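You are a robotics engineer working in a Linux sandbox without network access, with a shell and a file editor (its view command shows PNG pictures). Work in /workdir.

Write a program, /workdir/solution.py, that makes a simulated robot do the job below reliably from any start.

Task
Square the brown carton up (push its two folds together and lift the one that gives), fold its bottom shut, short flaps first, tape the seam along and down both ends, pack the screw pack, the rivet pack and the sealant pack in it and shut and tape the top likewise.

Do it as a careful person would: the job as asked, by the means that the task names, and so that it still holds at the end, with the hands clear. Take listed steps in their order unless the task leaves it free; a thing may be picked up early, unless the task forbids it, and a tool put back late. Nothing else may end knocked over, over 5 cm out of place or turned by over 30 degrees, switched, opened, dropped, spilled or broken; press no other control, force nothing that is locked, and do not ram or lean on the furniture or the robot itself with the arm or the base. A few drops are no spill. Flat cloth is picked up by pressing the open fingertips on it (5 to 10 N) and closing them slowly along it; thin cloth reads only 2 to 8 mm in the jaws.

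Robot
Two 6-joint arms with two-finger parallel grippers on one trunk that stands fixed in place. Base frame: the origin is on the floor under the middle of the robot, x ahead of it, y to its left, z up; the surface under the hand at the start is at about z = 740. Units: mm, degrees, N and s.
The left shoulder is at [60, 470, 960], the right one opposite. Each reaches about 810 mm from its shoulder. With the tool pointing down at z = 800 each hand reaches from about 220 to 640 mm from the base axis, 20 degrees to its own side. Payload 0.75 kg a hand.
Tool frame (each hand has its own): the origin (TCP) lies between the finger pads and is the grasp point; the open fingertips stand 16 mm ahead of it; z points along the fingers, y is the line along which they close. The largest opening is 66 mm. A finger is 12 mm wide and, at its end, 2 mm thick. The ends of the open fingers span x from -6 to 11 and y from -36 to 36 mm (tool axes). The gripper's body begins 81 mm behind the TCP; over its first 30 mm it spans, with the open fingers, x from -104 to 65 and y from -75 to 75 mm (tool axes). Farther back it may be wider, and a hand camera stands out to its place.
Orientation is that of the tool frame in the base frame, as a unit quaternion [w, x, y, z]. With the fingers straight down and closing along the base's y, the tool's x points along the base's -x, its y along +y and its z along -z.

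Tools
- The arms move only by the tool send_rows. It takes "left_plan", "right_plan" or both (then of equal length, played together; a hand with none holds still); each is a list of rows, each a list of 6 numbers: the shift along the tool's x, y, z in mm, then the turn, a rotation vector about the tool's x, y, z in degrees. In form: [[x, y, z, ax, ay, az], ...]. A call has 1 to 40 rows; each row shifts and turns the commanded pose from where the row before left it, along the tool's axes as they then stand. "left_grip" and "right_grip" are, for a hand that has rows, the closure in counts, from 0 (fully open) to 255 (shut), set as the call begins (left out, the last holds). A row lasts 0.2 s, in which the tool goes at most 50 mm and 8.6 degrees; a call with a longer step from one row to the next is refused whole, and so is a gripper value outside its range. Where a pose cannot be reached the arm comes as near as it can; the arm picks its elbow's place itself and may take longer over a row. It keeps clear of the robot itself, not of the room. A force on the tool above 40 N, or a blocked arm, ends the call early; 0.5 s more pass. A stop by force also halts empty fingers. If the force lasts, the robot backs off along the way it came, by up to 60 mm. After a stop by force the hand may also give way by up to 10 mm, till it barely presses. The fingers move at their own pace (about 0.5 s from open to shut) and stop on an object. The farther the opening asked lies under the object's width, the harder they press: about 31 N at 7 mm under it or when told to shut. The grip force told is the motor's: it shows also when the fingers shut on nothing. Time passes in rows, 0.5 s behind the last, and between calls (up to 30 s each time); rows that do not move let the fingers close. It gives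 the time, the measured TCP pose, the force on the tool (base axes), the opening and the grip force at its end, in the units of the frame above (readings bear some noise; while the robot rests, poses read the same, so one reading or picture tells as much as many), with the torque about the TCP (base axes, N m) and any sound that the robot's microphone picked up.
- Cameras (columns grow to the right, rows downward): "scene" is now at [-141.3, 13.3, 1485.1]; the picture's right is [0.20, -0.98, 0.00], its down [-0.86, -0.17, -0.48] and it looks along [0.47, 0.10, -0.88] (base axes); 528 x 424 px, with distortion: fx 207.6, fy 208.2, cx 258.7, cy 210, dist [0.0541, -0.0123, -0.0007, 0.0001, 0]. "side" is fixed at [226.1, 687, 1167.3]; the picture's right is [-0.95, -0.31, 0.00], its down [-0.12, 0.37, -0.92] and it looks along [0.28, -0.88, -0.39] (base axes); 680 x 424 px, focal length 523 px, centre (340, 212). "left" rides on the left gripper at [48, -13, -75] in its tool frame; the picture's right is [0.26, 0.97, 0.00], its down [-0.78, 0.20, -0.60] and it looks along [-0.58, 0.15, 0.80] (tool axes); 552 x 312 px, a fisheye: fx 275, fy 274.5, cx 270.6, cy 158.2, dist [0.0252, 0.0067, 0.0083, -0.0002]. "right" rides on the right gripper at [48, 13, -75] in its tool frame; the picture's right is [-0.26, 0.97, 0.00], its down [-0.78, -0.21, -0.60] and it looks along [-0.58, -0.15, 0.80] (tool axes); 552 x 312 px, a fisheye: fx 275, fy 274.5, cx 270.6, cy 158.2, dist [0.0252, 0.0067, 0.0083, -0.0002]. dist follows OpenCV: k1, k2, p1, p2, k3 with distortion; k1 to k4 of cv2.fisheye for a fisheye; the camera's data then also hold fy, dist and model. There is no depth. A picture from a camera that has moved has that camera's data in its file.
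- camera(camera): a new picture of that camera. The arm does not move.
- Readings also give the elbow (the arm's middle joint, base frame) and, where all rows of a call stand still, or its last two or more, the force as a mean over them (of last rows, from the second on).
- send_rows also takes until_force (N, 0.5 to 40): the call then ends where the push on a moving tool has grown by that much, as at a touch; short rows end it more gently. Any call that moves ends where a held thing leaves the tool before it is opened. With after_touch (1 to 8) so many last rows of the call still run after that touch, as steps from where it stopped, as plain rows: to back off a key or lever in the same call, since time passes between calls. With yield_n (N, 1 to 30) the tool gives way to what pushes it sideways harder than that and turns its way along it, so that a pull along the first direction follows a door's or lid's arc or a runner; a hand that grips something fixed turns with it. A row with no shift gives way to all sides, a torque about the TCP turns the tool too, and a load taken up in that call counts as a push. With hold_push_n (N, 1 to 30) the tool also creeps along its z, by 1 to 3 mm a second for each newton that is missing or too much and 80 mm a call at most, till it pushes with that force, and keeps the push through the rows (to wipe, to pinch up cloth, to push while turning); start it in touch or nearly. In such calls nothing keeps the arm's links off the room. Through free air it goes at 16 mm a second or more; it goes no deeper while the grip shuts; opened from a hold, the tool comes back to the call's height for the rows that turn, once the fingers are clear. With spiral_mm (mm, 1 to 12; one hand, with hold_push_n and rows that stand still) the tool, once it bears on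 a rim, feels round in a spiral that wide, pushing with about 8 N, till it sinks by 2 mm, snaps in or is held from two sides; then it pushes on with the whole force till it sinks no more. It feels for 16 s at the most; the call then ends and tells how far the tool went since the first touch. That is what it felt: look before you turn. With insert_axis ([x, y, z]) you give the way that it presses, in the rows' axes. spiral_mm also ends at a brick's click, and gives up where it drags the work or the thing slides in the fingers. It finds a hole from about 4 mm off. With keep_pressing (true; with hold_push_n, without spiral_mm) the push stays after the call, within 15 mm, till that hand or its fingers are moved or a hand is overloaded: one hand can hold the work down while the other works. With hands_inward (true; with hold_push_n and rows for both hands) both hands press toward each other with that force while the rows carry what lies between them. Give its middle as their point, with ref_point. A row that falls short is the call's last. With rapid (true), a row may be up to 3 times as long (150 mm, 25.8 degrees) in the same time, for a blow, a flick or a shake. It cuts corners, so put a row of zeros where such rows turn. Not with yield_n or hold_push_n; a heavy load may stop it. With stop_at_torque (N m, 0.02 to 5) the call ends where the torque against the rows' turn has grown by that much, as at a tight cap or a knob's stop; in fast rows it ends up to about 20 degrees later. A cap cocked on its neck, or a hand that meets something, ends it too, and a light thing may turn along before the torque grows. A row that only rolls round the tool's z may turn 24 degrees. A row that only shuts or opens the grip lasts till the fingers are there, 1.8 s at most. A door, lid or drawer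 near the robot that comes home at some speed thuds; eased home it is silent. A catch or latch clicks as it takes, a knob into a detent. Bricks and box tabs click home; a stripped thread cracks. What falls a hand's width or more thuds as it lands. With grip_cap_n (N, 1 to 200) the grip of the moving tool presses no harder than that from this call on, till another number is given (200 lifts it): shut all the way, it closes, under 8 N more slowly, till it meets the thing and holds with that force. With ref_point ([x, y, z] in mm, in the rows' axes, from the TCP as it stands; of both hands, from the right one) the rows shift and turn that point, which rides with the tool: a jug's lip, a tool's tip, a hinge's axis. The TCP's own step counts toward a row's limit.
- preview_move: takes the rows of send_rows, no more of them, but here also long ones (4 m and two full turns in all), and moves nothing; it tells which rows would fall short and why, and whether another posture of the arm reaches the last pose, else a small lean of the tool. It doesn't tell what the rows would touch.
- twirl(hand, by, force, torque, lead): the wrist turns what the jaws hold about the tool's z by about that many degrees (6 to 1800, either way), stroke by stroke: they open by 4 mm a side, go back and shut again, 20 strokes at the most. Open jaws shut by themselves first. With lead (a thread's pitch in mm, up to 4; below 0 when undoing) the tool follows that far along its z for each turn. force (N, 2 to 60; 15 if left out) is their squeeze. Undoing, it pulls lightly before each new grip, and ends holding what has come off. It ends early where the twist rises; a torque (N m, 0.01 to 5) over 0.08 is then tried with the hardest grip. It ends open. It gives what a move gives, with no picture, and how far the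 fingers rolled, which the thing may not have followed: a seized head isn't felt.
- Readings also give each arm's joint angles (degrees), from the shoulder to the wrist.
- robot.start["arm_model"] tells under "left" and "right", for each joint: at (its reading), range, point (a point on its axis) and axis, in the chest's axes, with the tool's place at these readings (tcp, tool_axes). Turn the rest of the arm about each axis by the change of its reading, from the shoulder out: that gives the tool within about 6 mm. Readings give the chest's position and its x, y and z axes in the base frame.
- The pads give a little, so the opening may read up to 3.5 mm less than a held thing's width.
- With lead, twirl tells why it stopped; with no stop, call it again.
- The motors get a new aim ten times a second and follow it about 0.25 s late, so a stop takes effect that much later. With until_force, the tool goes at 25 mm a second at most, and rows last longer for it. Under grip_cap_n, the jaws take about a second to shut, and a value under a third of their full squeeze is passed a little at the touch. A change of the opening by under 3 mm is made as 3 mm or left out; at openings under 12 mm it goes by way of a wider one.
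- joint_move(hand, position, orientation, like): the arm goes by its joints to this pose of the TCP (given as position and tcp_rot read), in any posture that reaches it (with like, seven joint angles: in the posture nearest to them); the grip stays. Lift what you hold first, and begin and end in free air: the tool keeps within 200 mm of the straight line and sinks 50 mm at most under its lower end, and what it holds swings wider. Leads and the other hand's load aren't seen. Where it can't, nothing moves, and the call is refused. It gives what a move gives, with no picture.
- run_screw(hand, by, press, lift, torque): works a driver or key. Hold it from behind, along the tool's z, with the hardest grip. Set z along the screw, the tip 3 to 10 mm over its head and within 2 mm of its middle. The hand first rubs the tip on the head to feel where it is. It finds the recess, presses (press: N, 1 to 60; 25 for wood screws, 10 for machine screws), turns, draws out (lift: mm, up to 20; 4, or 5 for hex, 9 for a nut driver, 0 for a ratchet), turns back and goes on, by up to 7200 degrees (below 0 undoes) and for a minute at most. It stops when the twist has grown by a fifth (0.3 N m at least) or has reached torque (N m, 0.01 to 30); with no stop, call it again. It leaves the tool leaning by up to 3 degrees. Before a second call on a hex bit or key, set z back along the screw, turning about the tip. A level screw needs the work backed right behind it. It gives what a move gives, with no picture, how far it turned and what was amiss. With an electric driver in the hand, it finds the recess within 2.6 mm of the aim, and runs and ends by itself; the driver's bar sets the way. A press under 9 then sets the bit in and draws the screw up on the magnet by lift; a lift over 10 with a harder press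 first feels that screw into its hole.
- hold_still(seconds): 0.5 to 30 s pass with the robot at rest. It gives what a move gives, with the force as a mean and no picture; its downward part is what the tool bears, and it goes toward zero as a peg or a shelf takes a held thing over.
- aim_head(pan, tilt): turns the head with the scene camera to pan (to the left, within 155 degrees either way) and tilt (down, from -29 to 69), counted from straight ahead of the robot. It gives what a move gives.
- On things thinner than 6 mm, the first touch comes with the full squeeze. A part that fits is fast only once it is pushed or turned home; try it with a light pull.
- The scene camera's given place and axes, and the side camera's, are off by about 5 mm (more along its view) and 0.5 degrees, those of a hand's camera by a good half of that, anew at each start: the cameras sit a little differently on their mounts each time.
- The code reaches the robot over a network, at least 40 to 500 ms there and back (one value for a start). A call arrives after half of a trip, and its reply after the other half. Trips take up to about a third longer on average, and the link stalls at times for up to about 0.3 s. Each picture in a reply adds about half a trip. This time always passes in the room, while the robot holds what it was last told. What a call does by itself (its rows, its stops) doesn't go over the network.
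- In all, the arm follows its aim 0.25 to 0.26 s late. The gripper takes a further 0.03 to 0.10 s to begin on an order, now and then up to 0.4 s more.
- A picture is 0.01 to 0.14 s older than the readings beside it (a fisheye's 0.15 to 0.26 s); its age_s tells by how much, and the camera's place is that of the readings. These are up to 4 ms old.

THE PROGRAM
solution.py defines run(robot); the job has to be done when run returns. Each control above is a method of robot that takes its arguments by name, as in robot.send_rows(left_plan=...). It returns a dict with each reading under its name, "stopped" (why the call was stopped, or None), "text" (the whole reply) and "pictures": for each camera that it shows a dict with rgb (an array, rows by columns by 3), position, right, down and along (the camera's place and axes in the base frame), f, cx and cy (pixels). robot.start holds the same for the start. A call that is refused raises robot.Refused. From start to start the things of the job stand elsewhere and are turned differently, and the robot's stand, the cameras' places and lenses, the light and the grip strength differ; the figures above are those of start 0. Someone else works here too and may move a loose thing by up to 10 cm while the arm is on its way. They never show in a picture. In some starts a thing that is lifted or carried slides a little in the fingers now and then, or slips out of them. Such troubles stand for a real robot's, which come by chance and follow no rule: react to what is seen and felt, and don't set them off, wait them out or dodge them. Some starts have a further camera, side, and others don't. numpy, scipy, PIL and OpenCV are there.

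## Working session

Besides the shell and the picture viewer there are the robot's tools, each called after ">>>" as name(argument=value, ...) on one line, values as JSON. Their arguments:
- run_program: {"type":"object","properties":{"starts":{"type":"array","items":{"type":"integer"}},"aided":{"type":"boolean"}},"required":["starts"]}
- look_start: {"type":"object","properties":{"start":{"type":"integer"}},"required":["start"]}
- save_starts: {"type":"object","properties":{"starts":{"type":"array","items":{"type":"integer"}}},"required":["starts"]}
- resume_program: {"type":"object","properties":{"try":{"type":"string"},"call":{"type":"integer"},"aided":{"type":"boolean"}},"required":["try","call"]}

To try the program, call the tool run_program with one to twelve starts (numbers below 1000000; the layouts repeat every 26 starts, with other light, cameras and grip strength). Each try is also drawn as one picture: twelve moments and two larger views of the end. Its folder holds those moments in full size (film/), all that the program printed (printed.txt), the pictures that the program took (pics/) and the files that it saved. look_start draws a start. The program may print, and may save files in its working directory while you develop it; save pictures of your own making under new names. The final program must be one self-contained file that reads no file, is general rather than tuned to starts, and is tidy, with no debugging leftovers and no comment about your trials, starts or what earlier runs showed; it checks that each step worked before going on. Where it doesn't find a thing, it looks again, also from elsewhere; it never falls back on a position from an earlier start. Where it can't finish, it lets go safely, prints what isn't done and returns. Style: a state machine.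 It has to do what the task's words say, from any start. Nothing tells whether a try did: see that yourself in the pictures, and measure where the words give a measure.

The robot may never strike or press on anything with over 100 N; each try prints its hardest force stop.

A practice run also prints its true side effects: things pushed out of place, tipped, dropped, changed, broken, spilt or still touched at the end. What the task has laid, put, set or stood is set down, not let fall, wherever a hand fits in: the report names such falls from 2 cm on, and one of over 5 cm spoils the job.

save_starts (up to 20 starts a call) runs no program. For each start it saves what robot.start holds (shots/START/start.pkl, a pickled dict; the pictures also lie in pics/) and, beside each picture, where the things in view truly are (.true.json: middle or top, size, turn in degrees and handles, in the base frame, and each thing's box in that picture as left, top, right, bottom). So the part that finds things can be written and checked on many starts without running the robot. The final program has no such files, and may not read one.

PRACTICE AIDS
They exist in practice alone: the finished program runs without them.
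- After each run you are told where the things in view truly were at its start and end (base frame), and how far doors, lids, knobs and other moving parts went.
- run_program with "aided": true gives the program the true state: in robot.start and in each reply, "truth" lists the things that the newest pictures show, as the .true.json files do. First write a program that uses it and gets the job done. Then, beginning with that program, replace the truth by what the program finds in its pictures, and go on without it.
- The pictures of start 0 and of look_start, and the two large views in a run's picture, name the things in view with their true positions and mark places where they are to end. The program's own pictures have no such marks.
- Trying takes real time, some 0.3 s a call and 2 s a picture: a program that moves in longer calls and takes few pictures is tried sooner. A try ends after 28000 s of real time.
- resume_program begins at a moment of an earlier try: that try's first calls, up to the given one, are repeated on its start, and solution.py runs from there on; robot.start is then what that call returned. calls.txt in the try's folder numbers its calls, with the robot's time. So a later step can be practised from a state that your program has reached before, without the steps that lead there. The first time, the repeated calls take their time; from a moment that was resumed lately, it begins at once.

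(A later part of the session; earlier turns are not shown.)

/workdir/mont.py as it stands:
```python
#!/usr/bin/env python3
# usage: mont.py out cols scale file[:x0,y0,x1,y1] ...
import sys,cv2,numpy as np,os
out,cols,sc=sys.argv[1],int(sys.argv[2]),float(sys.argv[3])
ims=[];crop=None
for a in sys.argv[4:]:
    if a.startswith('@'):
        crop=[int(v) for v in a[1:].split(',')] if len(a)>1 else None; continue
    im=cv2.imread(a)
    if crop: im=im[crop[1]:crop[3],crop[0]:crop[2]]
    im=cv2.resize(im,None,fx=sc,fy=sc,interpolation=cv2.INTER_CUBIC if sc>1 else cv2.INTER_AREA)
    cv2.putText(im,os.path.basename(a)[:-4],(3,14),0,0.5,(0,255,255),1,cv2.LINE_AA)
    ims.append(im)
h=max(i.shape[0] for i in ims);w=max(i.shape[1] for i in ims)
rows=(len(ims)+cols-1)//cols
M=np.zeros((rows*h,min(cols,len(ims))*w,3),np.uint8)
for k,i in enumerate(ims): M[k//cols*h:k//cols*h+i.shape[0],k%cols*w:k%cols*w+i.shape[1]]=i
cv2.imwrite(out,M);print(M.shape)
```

View /workdir/v/a.png

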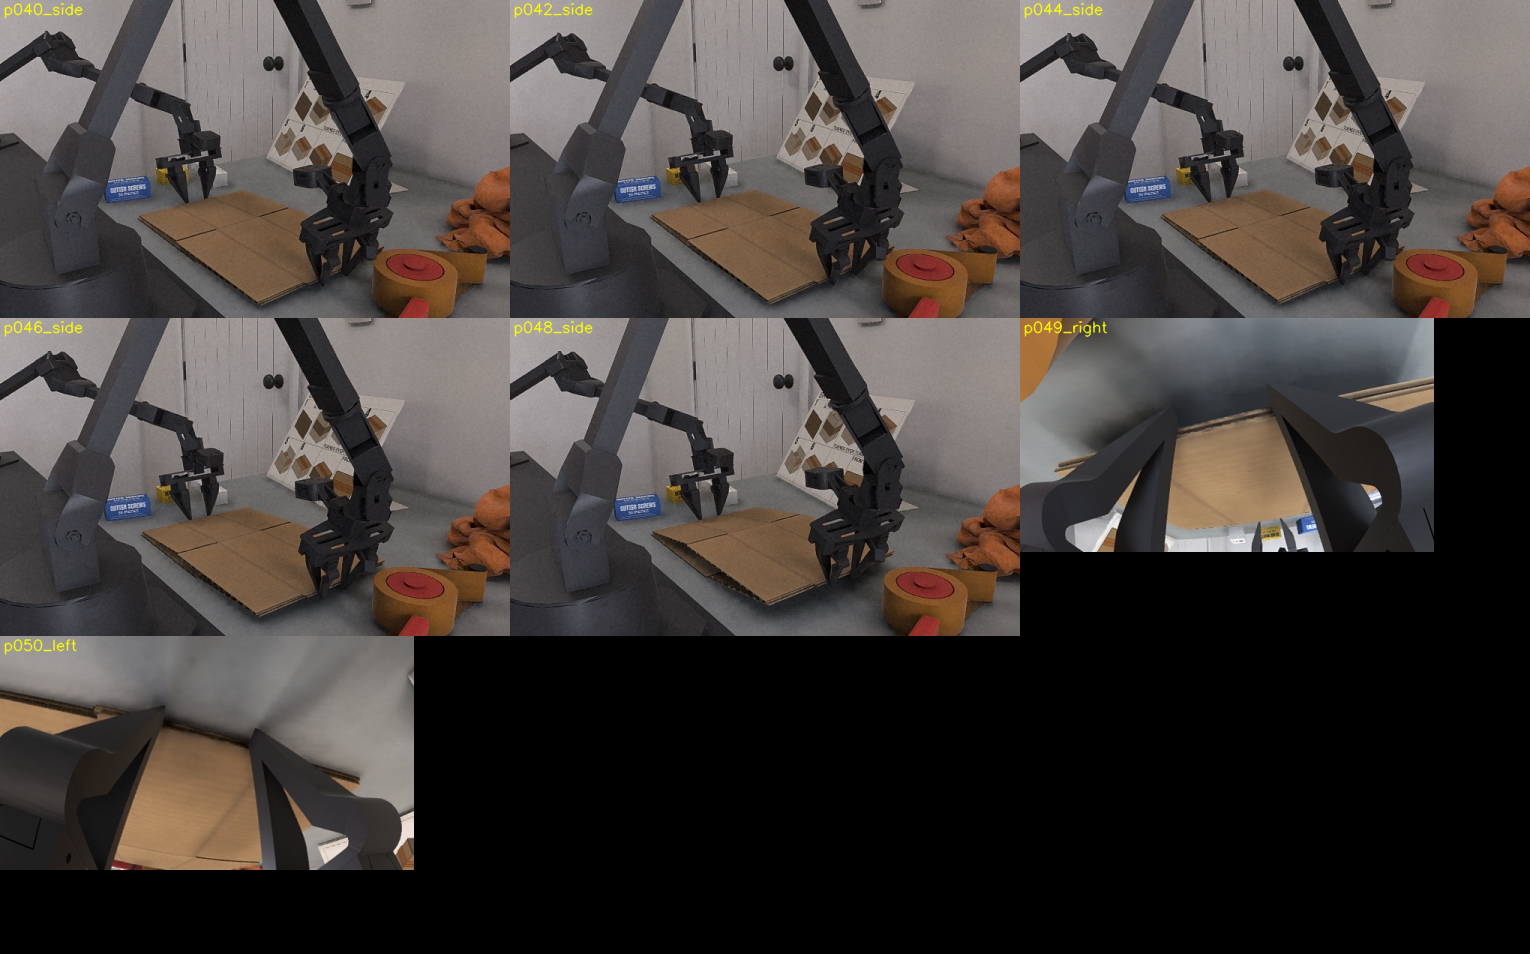

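```bash
cd /workdir && ls && ls runs && cat solution.py && cat exp/dev.py && cat last.sh
```

```text
exp
last.sh
mont.py
pics
runs
shots
solution.py
src
start0
summ.py
v
003_start0
004_start0
005_start9
006_start9
008_start12
009_start12
009_start18
009_start23
010_start75
011_start75
import sys; sys.path.insert(0,'/workdir/exp')
from dev import *
def run(robot):
    j=begin(robot,('010',33)); a=j.arms
    C=j.flat
    def tip(x,z,tilt,y=0):
        d=vec(sind(tilt),0,-cosd(tilt))
        return C@tip_at((x,y,z),axes(d,x=-Z-np.sign(tilt)*X))
    J=lambda h,p:a.solve(h,p,PARK)
    a.move(left=J('left',tip(-150,120,15)),right=J('right',tip(310,120,-15)),grip=dict(left=45,right=45))
    a.move(left=tip(-135,12,15),right=tip(310,12,-15))
    a.move(left=tip(-135,-5,15),right=tip(310,-5,-15),step=5)
    for d in (10,25,40):
        a.move(left=tip(-125+d*.6,-3,15+d/10),right=tip(295-d,-3,-15-d/8),step=4); peek(j,'side')
    for z in (5,15,30):
        a.move(right=tip(295-d,z,-15-d/8),step=3); peek(j,'side')
    peek(j,'right','left')
# loads the sources into one namespace
import sys, pickle, json, os, glob
ORDER=open('/workdir/src/ORDER').read().split()
for _n in ORDER: exec(compile(open(f'/workdir/src/{_n}.py').read(),f'/workdir/src/{_n}.py','exec'))
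np.set_printoptions(precision=1,suppress=True,linewidth=200)
def log(*a):
    with open('log.txt','a') as f: print(*a,file=f)
def short(n): return ''.join('K' if w=='back' else w[0] for w in n.split())
class Proxy:
    """counts and logs the calls, keeps pictures with the calibrated state"""
    def __init__(s,robot): s.r=robot; s.start=robot.start; s.Refused=robot.Refused; s.n=0; s.job=None; s.seen={}; s.quiet=False
    def __getattr__(s,name):
        def call(**kw):
            r=getattr(s.r,name)(**kw); s.n+=1; j=s.job
            if name=='camera':
                c=kw['camera']; p=r['pictures'][c]; T=r.get('truth') or []
                T={t['name'].replace('brown carton ',''):t for t in (T['things'] if isinstance(T,dict) else T)}; s.seen.update(T)
                cv2.imwrite(f'p{s.n:03d}_{c}.png',np.asarray(p['rgb'])[:,:,::-1])
                pickle.dump(dict(pic=p,truth=T,cam=c,at={h:j.arms.at(h) for h in HANDS},q={h:j.arms.joints(h,j.arms.reading[h]) for h in HANDS},w=j.arms.width,state=state(j)[0]),open(f'p{s.n:03d}_{c}.pkl','wb'))
            elif name=='send_rows':
                s.seen={}; a=j.arms; o=f"#{s.n} t{r['clock']:.0f}"; a.read(r)
                for h in HANDS:
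                    if h+'_plan' not in kw: continue
                    c=a.command[h]
                    for row in kw[h+'_plan']: c=nudge(c,row)
                    o+=f" {h[0].upper()}{a.at(h).p.round()} e{(a.reading[h].p-c.p).round()} a{np.linalg.norm(rotvec(c.R.T@a.reading[h].R)):.0f} F{a.force[h].round()} w{a.width[h]}"
                ex=[l.replace('the force on the tool ','').split('; the comm')[0].replace('approached as far as the arm can','').replace(' (1 is at the shoulder)','') for l in r['text'].split('\n') if not l.startswith(('clock','left_','right_','chest','head','left joints','right joints','stops so far'))]
                if ex or not s.quiet: log(' '.join(o.replace('. ',' ').replace('.]',']').replace('-0 ','0 ').split()).replace('[ ','['),*ex)
            return r
        return call
def state(j): return {k:v for k,v in j.__dict__.items() if k not in('robot','arms')},{k:v for k,v in j.arms.__dict__.items() if k in('zero','command')}
def begin(robot,resume=None):
    P=Proxy(robot); j=Job(P); P.job=j
    if resume:
        P.n,(a,b)=pickle.load(open(glob.glob(f'/workdir/runs/{resume[0]}*/ck_{resume[1]}.pkl')[0],'rb')); j.__dict__.update(a); j.arms.__dict__.update(b)
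    return j
def mark(j,name=''):
    j.arms.read(j.robot.hold_still(seconds=0.5)); pickle.dump((j.robot.n,state(j)),open(f'ck_{j.robot.n}.pkl','wb')); log('== checkpoint',j.robot.n,name)
def peek(j,*cams):
    for c in cams: j.robot.camera(camera=c)
    tell(j)
def tell(j):
    o=f'   truth@{j.robot.n}:'
    for n,t in sorted(j.robot.seen.items()):
        if 'now' in t: o+=f" {short(n)}={t['now']:.0f}"
        elif n in('brown carton','red tape gun'): o+=f" [{n.split()[-1]} {' '.join(str(int(x)) for x in t['centre'])} y{t['yaw']:.0f} t{t['tilt']:.0f}]"
    log(o)
def load(f):
    d=pickle.load(open(f,'rb')); v=View(d['pic']); c=d['cam']; s=d['state']
    if c=='scene': v.pose=nudge(v.pose,s['scene_error'])
    elif c!='side': v.pose=d['at'][c]@s['mount'][c]
    return v,d
#!/bin/bash
# show the log of the newest run and make a montage of its pictures: last.sh cols scale [glob]
cd $(ls -d /workdir/runs/*/ | sort | tail -1); pwd; cut -c1-${W:-230} log.txt; grep -A12 Traceback printed.txt
[ -n "$1" ] && /workdir/mont.py /workdir/v/a.png $1 $2 $4 ${3:-p[0-9]*.png}
```

```bash
cd /workdir && cat src/base.py src/arms.py
```

```text
import numpy as np
import cv2
from scipy.optimize import least_squares
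from scipy.spatial.transform import Rotation

X, Y, Z = np.eye(3)
HANDS = ("left", "right")


def vec(*a):
    return np.array(a, float)


def unit(v):
    v = np.asarray(v, float)
    return v / np.linalg.norm(v)


def turn(axis, degrees):
    x, y, z = unit(axis)
    K = np.array([[0, -z, y], [z, 0, -x], [-y, x, 0]])
    return np.eye(3) + sind(degrees) * K + (1 - cosd(degrees)) * (K @ K)


def rotvec(R):
    return np.degrees(Rotation.from_matrix(R).as_rotvec())


def from_rotvec(w):
    return Rotation.from_rotvec(np.radians(w)).as_matrix()


def wrap(a, period=360.0):
    return (a + period / 2) % period - period / 2


def sind(a):
    return np.sin(np.radians(a))


def cosd(a):
    return np.cos(np.radians(a))


def heading(v):
    return np.degrees(np.arctan2(v[1], v[0]))


def axes(z, x=None, y=None):
    """Orientation with the given z axis and its x (or y) axis as near as can be to the one given."""
    z = unit(z)
    y = unit(np.cross(z, x)) if y is None else unit(np.asarray(y) - z * (z @ np.asarray(y)))
    return np.column_stack([np.cross(y, z), y, z])


class Pose:
    def __init__(self, p=(0, 0, 0), R=None):
        self.p = np.array(p, float)
        self.R = np.eye(3) if R is None else np.array(R, float)

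    def __matmul__(self, other):
        if isinstance(other, Pose):
            return Pose(self.p + self.R @ other.p, self.R @ other.R)
        return np.asarray(other, float) @ self.R.T + self.p

    def __add__(self, shift):
        return Pose(self.p + shift, self.R)

    def inv(self):
        return Pose(-self.R.T @ self.p, self.R.T)

    def toward(self, other, share):
        return Pose(self.p + share * (other.p - self.p), self.R @ from_rotvec(share * rotvec(self.R.T @ other.R)))

    def about(self, point, axis, degrees):
        T = turn(axis, degrees)
        return Pose(point + T @ (self.p - point), T @ self.R)

    def back(self, mm):
        return Pose(self.p - mm * self.R[:, 2], self.R)


# ---------------------------------------------------------------- arm geometry

UPPER_ARM, UPPER_BEND, FOREARM, WRIST_TO_TCP = 305.9, 11.31, 300.0, 199.8
JOINT_LOW = vec(-175, -104, 2, -175, -105, -175)
JOINT_HIGH = vec(175, 70, 178, 175, 126, 175)
SHOULDER = {"left": vec(60, 470, 960), "right": vec(60, -470, 960)}
MIRROR = {"left": vec(-1, 1, 1, -1, 1, -1), "right": np.ones(6)}


def arm_points(hand, q):
    """Elbow, wrist and tool pose for six joint angles."""
    q = q * MIRROR[hand]
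    R = turn(Z, q[0]) @ turn(Y, q[1])
    elbow = SHOULDER[hand] + R @ turn(Y, UPPER_BEND) @ Z * UPPER_ARM
    R = R @ turn(Y, q[2])
    wrist = elbow + R[:, 2] * FOREARM
    R = R @ turn(Z, q[3]) @ turn(Y, q[4]) @ turn(Z, q[5])
    return elbow, wrist, Pose(wrist + R[:, 2] * WRIST_TO_TCP, R)


def postures(hand, pose):
    """Both wrist postures that put the tool at a pose; none if it is out of reach."""
    w = pose.p - pose.R[:, 2] * WRIST_TO_TCP - SHOULDER[hand]
    d = np.linalg.norm(w)
    if not 40 < d < UPPER_ARM + FOREARM:
        return []
    q1 = heading(w)
    at_shoulder = np.degrees(np.arccos((UPPER_ARM ** 2 + d * d - FOREARM ** 2) / (2 * UPPER_ARM * d)))
    at_elbow = np.degrees(np.arccos((d * d - UPPER_ARM ** 2 - FOREARM ** 2) / (2 * UPPER_ARM * FOREARM)))
    q2 = np.degrees(np.arctan2(np.hypot(w[0], w[1]), w[2])) - at_shoulder - UPPER_BEND
    q3 = at_elbow + UPPER_BEND
    M = (turn(Z, q1) @ turn(Y, q2 + q3)).T @ pose.R
    q5 = np.degrees(np.arccos(np.clip(M[2, 2], -1, 1)))
    q4, q6 = heading(M[:, 2]), heading((-M[2, 0], M[2, 1]))
    return [vec(q1, q2, q3, q4, q5, q6) * MIRROR[hand],
            vec(q1, q2, q3, wrap(q4 + 180), -q5, wrap(q6 + 180)) * MIRROR[hand]]
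# ---------------------------------------------------------------- moving the arms

OPEN, SHUT = 66.0, 0.0
PARK = vec(0, -15, 85, 0, 95, 0)
FINGERTIP = vec(3, 0, 16)


class Trouble(Exception):
    """A step cannot be done as planned."""


def tip_at(point, R):
    """Tool pose that puts the middle between the fingertips at a point."""
    return Pose(np.asarray(point, float) - R @ FINGERTIP, R)


class Arms:
    """Moves the tools to true poses: the joints' zero errors are taken out of commands and readings."""

    def __init__(self, robot):
        self.robot = robot
        self.zero = {h: np.zeros(6) for h in HANDS}
        self.read(robot.start)
        self.command = dict(self.reading)

    def read(self, reply):
        self.reading = {h: Pose(reply[h + "_position"], Rotation.from_quat(np.roll(reply[h + "_tcp_rot"], -1)).as_matrix())
                        for h in HANDS}
        self.angles = {h: np.delete(np.array(reply[h + "_joint angles"], float), 2) for h in HANDS}
        self.force = {h: np.array(reply.get(h + "_mean force", reply[h + "_contact_force"]), float) for h in HANDS}
        self.width = {h: reply[h + "_gripper_width"] for h in HANDS}

    def joints(self, hand, read_pose=None):
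        """True joint angles of a pose as the motors read it (by default, of the commanded one)."""
        q = self.angles[hand]
        options = postures(hand, read_pose or self.command[hand]) or [q]
        return min((q + wrap(o - q) for o in options), key=lambda o: np.abs(o - q).sum()) + self.zero[hand]

    def at(self, hand):
        return arm_points(hand, self.joints(hand, self.reading[hand]))[2]

    def aim(self, hand):
        return arm_points(hand, self.joints(hand))[2]

    def solve(self, hand, pose, near, margin=1.0):
        """The joint angles within their ranges that reach a pose and are nearest to `near`; None if there are none."""
        options = [wrap(q - self.zero[hand]) for q in postures(hand, pose)]
        options = [q + self.zero[hand] for q in options if (q > JOINT_LOW + margin).all() and (q < JOINT_HIGH - margin).all()]
        return min(options, key=lambda q: np.abs(q - near).sum(), default=None)

    def trace(self, paths, step, swing):
        """Joint angles, row by row, that take the hands through their waypoints together.

        A pose is approached along a straight line, a set of joint angles by turning the joints evenly."""
        now = {h: self.joints(h) for h in paths}
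        rows = {h: [] for h in paths}
        for k in range(max(len(path) for path in paths.values())):
            goals = {h: path[min(k, len(path) - 1)] for h, path in paths.items()}
            begin = {h: arm_points(h, now[h])[2] for h in paths}
            count = 1
            while True:
                leg, worst = {}, 0.0
                for h, goal in goals.items():
                    leg[h], q, before = [], now[h], begin[h]
                    for share in np.arange(1, count + 1) / count:
                        if isinstance(goal, Pose):
                            pose = begin[h].toward(goal, share)
                            after = self.solve(h, pose, q)
                            if after is None or count > 400:
                                raise Trouble(f"the {h} hand cannot get to {goal.p.round()}")
                        else:
                            after = now[h] + share * (goal - now[h])
                            pose = arm_points(h, after)[2]
                        worst = max(worst, np.linalg.norm(pose.p - before.p) / step, np.abs(after - q).max() / 15,
                                    np.linalg.norm(rotvec(before.R.T @ pose.R)) / swing)
                        leg[h].append(after)
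                        q, before = after, pose
                if worst <= 1.02:
                    break
                count = int(np.ceil(count * worst))
            for h in paths:
                rows[h] += leg[h]
                now[h] = leg[h][-1]
        return rows

    def move(self, step=35.0, swing=8.0, grip=None, wait=0, options=None, **paths):
        """Sends the hands along their waypoints; `grip` gives openings in mm. False if the move was cut short."""
        paths = {h: p if isinstance(p, list) else [p] for h, p in paths.items()}
        arguments = dict(options or {})
        for h, opening in (grip or {}).items():
            arguments[h + "_grip"] = int(round(255 * (1 - opening / OPEN)))
            paths.setdefault(h, [self.joints(h)])
        rows = {h: r + r[-1:] * wait for h, r in self.trace(paths, step, swing).items()}
        for first in range(0, max(len(r) for r in rows.values()), 40):
            poses = {h: [self.command[h]] + [arm_points(h, q - self.zero[h])[2] for q in r[first:first + 40]]
                     for h, r in rows.items()}
            for h, line in poses.items():
                steps = [a.inv() @ b for a, b in zip(line, line[1:])]
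                arguments[h + "_plan"] = [[*s.p.tolist(), *rotvec(s.R).tolist()] for s in steps]
            reply = self.robot.send_rows(**arguments)
            self.read(reply)
            cut_short = bool(reply["stopped"]) or "out of reach" in reply["text"]
            for h, line in poses.items():
                if not cut_short:
                    self.command[h] = line[-1]
                elif "row's line" in reply["text"]:
                    fine = [a.toward(b, s) for a, b in zip(line, line[1:]) for s in np.linspace(0, 1, 11)]
                    self.command[h] = min(fine, key=lambda p: np.linalg.norm(p.p - self.reading[h].p))
                else:
                    self.command[h] = self.reading[h]
            if cut_short:
                return False
        return True

    def touch(self, hand, shift, force=9.0):
        """Creeps along a shift; True if something was met on the way."""
        return not self.move(step=3.0, options={"until_force": force}, **{hand: self.aim(hand) + shift})

    def settle(self, hand):
        """In free air: commands the present aim anew as a whole pose, so that no error of earlier stops is left in it."""
        pose, q = self.command[hand], self.joints(hand) - self.zero[hand]
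        try:
            self.read(self.robot.joint_move(hand=hand, position=pose.p.tolist(), like=np.insert(q, 2, 0.0).tolist(),
                                            orientation=np.roll(Rotation.from_matrix(pose.R).as_quat(), 1).tolist()))
        except self.robot.Refused:
            pass
```

```bash
cd /workdir && cat src/view.py src/calib.py src/job.py
```

```text
# ---------------------------------------------------------------- cameras

class View:
    """A picture with the camera that took it."""

    def __init__(self, picture):
        self.rgb = np.asarray(picture["rgb"], np.uint8)
        R = np.column_stack([picture["right"], picture["down"], picture["along"]])
        self.pose = Pose(picture["position"], Rotation.from_matrix(R).as_matrix())
        self.focal = vec(picture["f"], picture.get("fy", picture["f"]))
        self.centre = vec(picture["cx"], picture["cy"])
        self.fisheye = picture.get("model") == "fisheye"
        self.dist = np.array(list(picture.get("dist", [])) + [0.0] * 5)[:5]
        self.smooth = cv2.GaussianBlur(self.rgb.astype(np.float32), (0, 0), 0.7) + 4
        logs = np.log(self.smooth)
        self.red, self.yellow = logs[..., 0] - logs[..., 1], logs[..., 1] - logs[..., 2]
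        self.brown, self.off_brown = 0.55 * self.red + 0.83 * self.yellow, 0.83 * self.red - 0.55 * self.yellow
        self.light = self.smooth.max(2) / np.float32(np.percentile(self.smooth, 85))
        self.card = (ramp(self.brown, 0.21, 0.29) * ramp(self.brown, 0.66, 0.58) * ramp(np.abs(self.off_brown), 0.08, 0.05)
                     * ramp(self.light, 0.15, 0.25))
        self.dark = cv2.morphologyEx(((self.light < 0.55) & (self.brown < 0.25)).astype(np.float32), cv2.MORPH_OPEN,
                                     np.ones((5, 5)))

    def project(self, points):
        c = (np.asarray(points, float) - self.pose.p) @ self.pose.R
        k = self.dist
        if self.fisheye:
            r = np.maximum(np.hypot(c[..., 0], c[..., 1]), 1e-9)
            t = np.arctan2(r, c[..., 2])
            s = t * (1 + k[0] * t ** 2 + k[1] * t ** 4 + k[2] * t ** 6 + k[3] * t ** 8) / r
            return c[..., :2] * s[..., None] * self.focal + self.centre
        depth = np.maximum(c[..., 2], 1e-3)
        x, y = c[..., 0] / depth, c[..., 1] / depth
        r2 = np.minimum(x * x + y * y, 4.0)
        s = 1 + k[0] * r2 + k[1] * r2 ** 2 + k[4] * r2 ** 3
        u = x * s + 2 * k[2] * x * y + k[3] * (r2 + 2 * x * x)
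        v = y * s + k[2] * (r2 + 2 * y * y) + 2 * k[3] * x * y
        return np.stack([u, v], -1) * self.focal + self.centre

    def rays(self, pixels):
        pixels = np.asarray(pixels, float)
        K = np.array([[self.focal[0], 0, self.centre[0]], [0, self.focal[1], self.centre[1]], [0, 0, 1]])
        flat = pixels.reshape(-1, 1, 2)
        n = cv2.fisheye.undistortPoints(flat, K, self.dist[:4]) if self.fisheye else cv2.undistortPoints(flat, K, self.dist)
        d = np.concatenate([n.reshape(-1, 2), np.ones((len(flat), 1))], 1) @ self.pose.R.T
        return (d / np.linalg.norm(d, axis=1, keepdims=True)).reshape(pixels.shape[:-1] + (3,))

    def at_height(self, pixels, z):
        d = self.rays(pixels)
        return self.pose.p + d * ((z - self.pose.p[2]) / d[..., 2])[..., None]

    def ground_map(self, image, pose, half, cell):
        """An image of this view laid out on the x-y plane of a pose: rows along x, columns along y."""
        x, y = np.meshgrid(*(np.arange(-h, h + cell / 2, cell) for h in half), indexing="ij")
        return sample(image, self.project(pose @ np.stack([x, y, 0 * x], -1)))


def sample(image, pixels, outside=0):
    pixels = np.asarray(pixels, np.float32)
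    grid = pixels if pixels.ndim == 3 else pixels[None]
    values = cv2.remap(image, grid[..., 0], grid[..., 1], cv2.INTER_LINEAR, borderValue=outside)
    return values if pixels.ndim == 3 else values[0]


def ramp(value, zero, one):
    return np.clip((value - zero) / (one - zero), 0, 1)
# ---------------------------------------------------------------- fitting outlines to pictures

BENCH = 740.0
MOUNT = {"left": Pose((48.2, -12.9, -74.4), from_rotvec((-31.13, -23.98, 72.42))),
         "right": Pose((48.2, 12.9, -74.4), from_rotvec((-25.68, -33.38, 100.82)))}


def on_bench(x, y, yaw):
    return Pose((x, y, BENCH), turn(Z, yaw))


def nudge(pose, change):
    return pose @ Pose(change[:3], from_rotvec(change[3:6]))


class Outline:
    """Points on straight edges, each with the edge's direction and the side on which the outside lies."""

    def __init__(self, edges):
        rows = [(vec(*a) + f * (vec(*b) - a), unit(vec(*b) - a), out)
                for a, b, out, count in edges for f in (np.arange(count) + 0.5) / count]
        self.points, self.along, self.out = np.array(rows, float).transpose(1, 0, 2)

    def in_view(self, view, pose):
        pixels = view.project(pose @ self.points)
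        along = view.project(pose @ (self.points + self.along)) - pixels
        normals = np.stack([-along[:, 1], along[:, 0]], 1) / (np.linalg.norm(along, axis=1, keepdims=True) + 1e-9)
        out = view.project(pose @ (self.points + self.out)) - pixels
        return pixels, normals * np.sign((out * normals).sum(1))[:, None]


class Scan:
    """Looks for an edge along short lines that cross the expected one."""

    def __init__(self, pixels, normals, reach):
        self.pixels, self.normals, self.reach = pixels, normals, reach
        self.steps = np.arange(-reach, reach + 0.1, 0.5)

    def __call__(self, image, offset, outside=0):
        return sample(image, self.pixels[:, None] + (self.steps + offset)[None, :, None] * self.normals[:, None], outside)

    def border(self, mask, depth):
        """How much like the mask's border each place is."""
        return np.mean([self(mask, -d) - self(mask, d) for d in np.arange(0.5, depth)], 0)

    def contrast(self, view):
        return np.sqrt(np.linalg.norm(self(view.smooth, 1) - self(view.smooth, -1), axis=2) / 60)

    def best(self, score, least):
        """The lines that have an edge, its pixel on each, and their normals."""
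        j = (score * np.exp(-0.5 * (self.steps / (1.5 * self.reach)) ** 2)).argmax(1)
        i = np.flatnonzero((score[np.arange(len(j)), j] > least) & (j > 0) & (j < len(self.steps) - 1))
        a, b, c = (score[i, j[i] + k] for k in (-1, 0, 1))
        along = self.steps[j[i]] + 0.5 * np.clip(0.5 * (a - c) / np.minimum(a - 2 * b + c, -1e-6), -1, 1)
        return i, self.pixels[i] + along[:, None] * self.normals[i], self.normals[i]


def flat_outline(slots):
    """Edges of the flat carton's upper layer, from the middle of the wall that lies underneath."""
    edges = []
    for s in (-1, 1):
        edges += [((-116.7, 50 * s, 7.4), (-116.7, 132.5 * s, 7.4), -X, 8), ((-116.7, 132.5 * s, 7.4), (47, 132.5 * s, 13.1), s * Y, 14),
                  ((52.8, 136.3 * s, 13.3), (287, 136.3 * s, 13.3), s * Y, 20), ((287, 52 * s, 13.3), (287, 136.3 * s, 13.3), X, 8)]
        if slots:
            edges += [((47, 52 * s, 13.1), (47, 132 * s, 13.1), X, 8), ((52.8, 52 * s, 13.3), (52.8, 132 * s, 13.3), -X, 8)]
    return Outline(edges)


FLAT_RIM, FLAT_TOP, FLAT_MIDDLE = flat_outline(False), flat_outline(True), vec(85, 0, 12)
FINGERS = Outline([edge for s in (-1, 1) for edge in (((-3.5, 34 * s, 12), (-14, 36.7 * s, -20), -X, 8),
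                                                      ((10.5, 38 * s, 8), (17.3, 48.5 * s, -22.3), X, 8))])


def match_flat(view, pose, reach):
    """Points of the flat carton's outline with the pixels and normals of the edges found near them."""
    outline = FLAT_RIM if reach > 6 else FLAT_TOP
    scan = Scan(*outline.in_view(view, pose), reach)
    if reach > 6:
        score = scan.border(view.card, 8)
    else:
        score = scan.contrast(view) * (scan(view.card, -2) > 0.6) * (scan(view.light, -2) > 0.85 * scan(view.light, -7))
    i, pixels, normals = scan.best(score * (scan(view.dark, 4, 1) < 0.5), 0.45)
    return outline.points[i], pixels, normals


def misses(view, pose, matches):
    points, pixels, normals = matches
    return ((view.project(pose @ points) - pixels) * normals).sum(1)


def search_flat(view):
    """The flat carton's pose on the bench from one picture of the whole bench, or None."""
    best = (0.55, None)
    for yaw in range(-180, 0, 3):
        frame = on_bench(450, -200, yaw) + 12 * Z
        card = view.ground_map(view.card, frame, (800, 800), 8)
        score = 2.1 * cv2.blur(card, (33, 51)) - 1.5 * cv2.blur(card, (39, 57))
        i, j = np.unravel_index(score.argmax(), score.shape)
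        if score[i, j] > best[0]:
            best = (score[i, j], frame @ Pose((8 * i - 800, 8 * j - 800, 0)))
    if best[1] is None:
        return None

    def slot_darkness(pose):
        strips = [view.ground_map(view.light, pose @ Pose((50, y, 13)), (16, 35), 2).mean(1) for y in (-92, 92)]
        return sum(np.median(strip) - strip.min() for strip in strips)

    return max((refine_flat(view, best[1] @ Pose(R=turn(Z, half)) @ Pose(-FLAT_MIDDLE)) for half in (0, 180)), key=slot_darkness)


def refine_flat(view, pose):
    start = vec(*pose.p[:2], heading(pose.R[:, 0]))
    x = start
    for reach in (8, 4, 2.5):
        matches = match_flat(view, on_bench(*x), reach)
        x = least_squares(lambda x: np.r_[misses(view, on_bench(*x), matches) * 5 / reach, (x - start) / 30], x, loss="cauchy").x
    return on_bench(*x)


class Calibration:
    """Finds the joints' zero errors and the cameras' seats from pictures of the flat carton and of the fingers."""

    ARM_SPREAD = vec(1.8, 0.9, 0.9, 4, 2.5, 4, 3, 3, 5, 0.35, 0.35, 0.35)
    SPREAD = np.r_[ARM_SPREAD, ARM_SPREAD, 5, 5, 8, 0.5, 0.5, 0.5, 40, 40, 5]

    def __init__(self, scene, flat):
        self.scene, self.scene_pose, self.first_flat = scene, scene.pose, flat
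        self.shots = []
        self.x = np.zeros(len(self.SPREAD))
        self.apply(self.x)

    def apply(self, x):
        x = x * self.SPREAD
        self.zero = {h: x[12 * k:12 * k + 6] for k, h in enumerate(HANDS)}
        self.mount = {h: nudge(MOUNT[h], x[12 * k + 6:]) for k, h in enumerate(HANDS)}
        self.scene_error = x[24:30]
        self.scene.pose = nudge(self.scene_pose, self.scene_error)
        self.flat = self.first_flat @ Pose((x[30], x[31], 0), turn(Z, x[32]))
        self.tools = [arm_points(hand, q + self.zero[hand])[2] for hand, q, _, _, _ in self.shots]
        for tool, (hand, _, view, _, _) in zip(self.tools, self.shots):
            view.pose = tool @ self.mount[hand]

    def add(self, hand, q, view):
        """Takes in a hand camera's picture at read joint angles q, if the carton can be made out in it."""
        view.pose = MOUNT[hand]
        scan = Scan(*FINGERS.in_view(view, Pose()), 26)
        i, pixels, normals = scan.best(scan.border(view.light, 2) * (scan(view.dark, -4) > 0.5) * (scan(view.dark, -8) > 0.5)
                                       * (scan(view.dark, 5) + scan(view.dark, 14) < 0.5), 0.15)
        fingers = FINGERS.points[i], pixels, normals
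        told, change = arm_points(hand, q + self.zero[hand])[2] @ self.mount[hand], np.zeros(6)
        for reach in (45, 25, 15, 8, 5, 3, 2.5):
            view.pose = nudge(told, change)
            matches = match_flat(view, self.flat, reach)

            def residuals(c):
                view.pose = nudge(told, c)
                return np.r_[misses(view, self.flat, matches) * 5 / reach, c[:3] / 15, c[3:] / 5]

            change = least_squares(residuals, change, loss="cauchy").x
        view.pose = nudge(told, change)
        good = np.abs(misses(view, self.flat, matches)) < 1.0
        if good.sum() >= 70:
            self.shots.append((hand, q, view, tuple(m[good] for m in matches), fingers))

    def residuals(self, x):
        self.apply(x)
        parts = [x, misses(self.scene, self.flat, self.scene_matches)]
        for tool, (_, _, view, carton, fingers) in zip(self.tools, self.shots):
            parts += [misses(view, self.flat, carton) / 3, misses(view, tool, fingers) / 3]
        return np.concatenate(parts)

    def solve(self):
        """Fits all pictures together and drops those that disagree with the others."""
        while True:
            self.apply(self.x)
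            self.scene_matches = match_flat(self.scene, refine_flat(self.scene, self.flat), 2.5)
            for loss in ("soft_l1", "cauchy"):
                self.x = least_squares(self.residuals, self.x, loss=loss, max_nfev=12).x
            self.apply(self.x)
            errors = [np.abs(misses(view, self.flat, carton)).mean() for _, _, view, carton, _ in self.shots]
            if max(errors, default=0) < 1.6:
                return errors
            del self.shots[int(np.argmax(errors))]
# ---------------------------------------------------------------- the job

def in_clear_view(pixels):
    """Which pixels of a hand camera's picture lie beside the fingers."""
    u, v = pixels[..., 0], pixels[..., 1]
    return (np.abs(u - 275) < 265) & (v > 8) & (v < 304) & ((v < 80) | (np.abs(u - 272) < 60 + 0.2 * v))


class Job:
    def __init__(self, robot):
        self.robot = robot
        self.arms = Arms(robot)
        self.mount, self.scene_error = dict(MOUNT), np.zeros(6)
        self.flat = None

    def look(self, camera):
        view = View(self.robot.camera(camera=camera)["pictures"][camera])
        view.pose = nudge(view.pose, self.scene_error) if camera == "scene" else self.arms.at(camera) @ self.mount[camera]
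        return view

    def park(self, *hands):
        self.arms.move(step=45, **{h: PARK for h in hands})

    def survey(self):
        self.robot.aim_head(pan=-20, tilt=50)
        self.park(*HANDS)
        self.flat = search_flat(self.look("scene"))
        return self.calibrate

    def viewpoints(self, hand):
        """Joint angles from which a hand's camera sees the flat carton, each as unlike the ones before as can be."""
        view, middle = View(self.robot.start["pictures"][hand]), self.flat @ FLAT_MIDDLE
        found, random = [], np.random.default_rng(0)
        for *eye, roll, nod in random.uniform((220, -560, 1020, 0, 4), (520, 160, 1180, 360, 18), (1500, 5)):
            tool = Pose(eye, axes(middle - eye, x=turn(Z, roll) @ X)) @ MOUNT[hand].inv()
            tool = tool.about(vec(*eye), tool.R[:, 1], -nod)
            q = self.arms.solve(hand, tool, PARK, margin=12)
            if q is None or q[4] < 25 or abs(q[3]) > 70 or abs(q[5]) > 120 or tool.p[0] > 520:
                continue
            view.pose = tool @ MOUNT[hand]
            seen = in_clear_view(view.project(self.flat @ FLAT_TOP.points)).mean()
            found.append((np.linalg.norm(middle - eye) / 600 - seen, q))
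        found, chosen = [q for _, q in sorted(found, key=lambda f: f[0])[:60]], []
        while found and len(chosen) < 9:
            chosen.append(max(found, key=lambda q: min((np.abs((q - c) * (2, 1, 1, 1, 1, 0.5)).sum() for c in chosen), default=0)))
        return sorted(chosen[:6], key=lambda q: q[5]) + chosen[6:]

    def calibrate(self):
        fit = Calibration(self.look("scene"), self.flat)
        for hand in HANDS:
            for q in self.viewpoints(hand):
                self.arms.move(step=45, **{hand: q})
                fit.add(hand, self.arms.joints(hand, self.arms.reading[hand]), self.look(hand))
                if sum(shot[0] == hand for shot in fit.shots) == 6:
                    break
            self.park(hand)
        log(np.array(fit.solve()), fit.zero, fit.flat.p)
        self.arms.zero, self.mount, self.scene_error, self.flat = fit.zero, fit.mount, fit.scene_error, fit.flat
```

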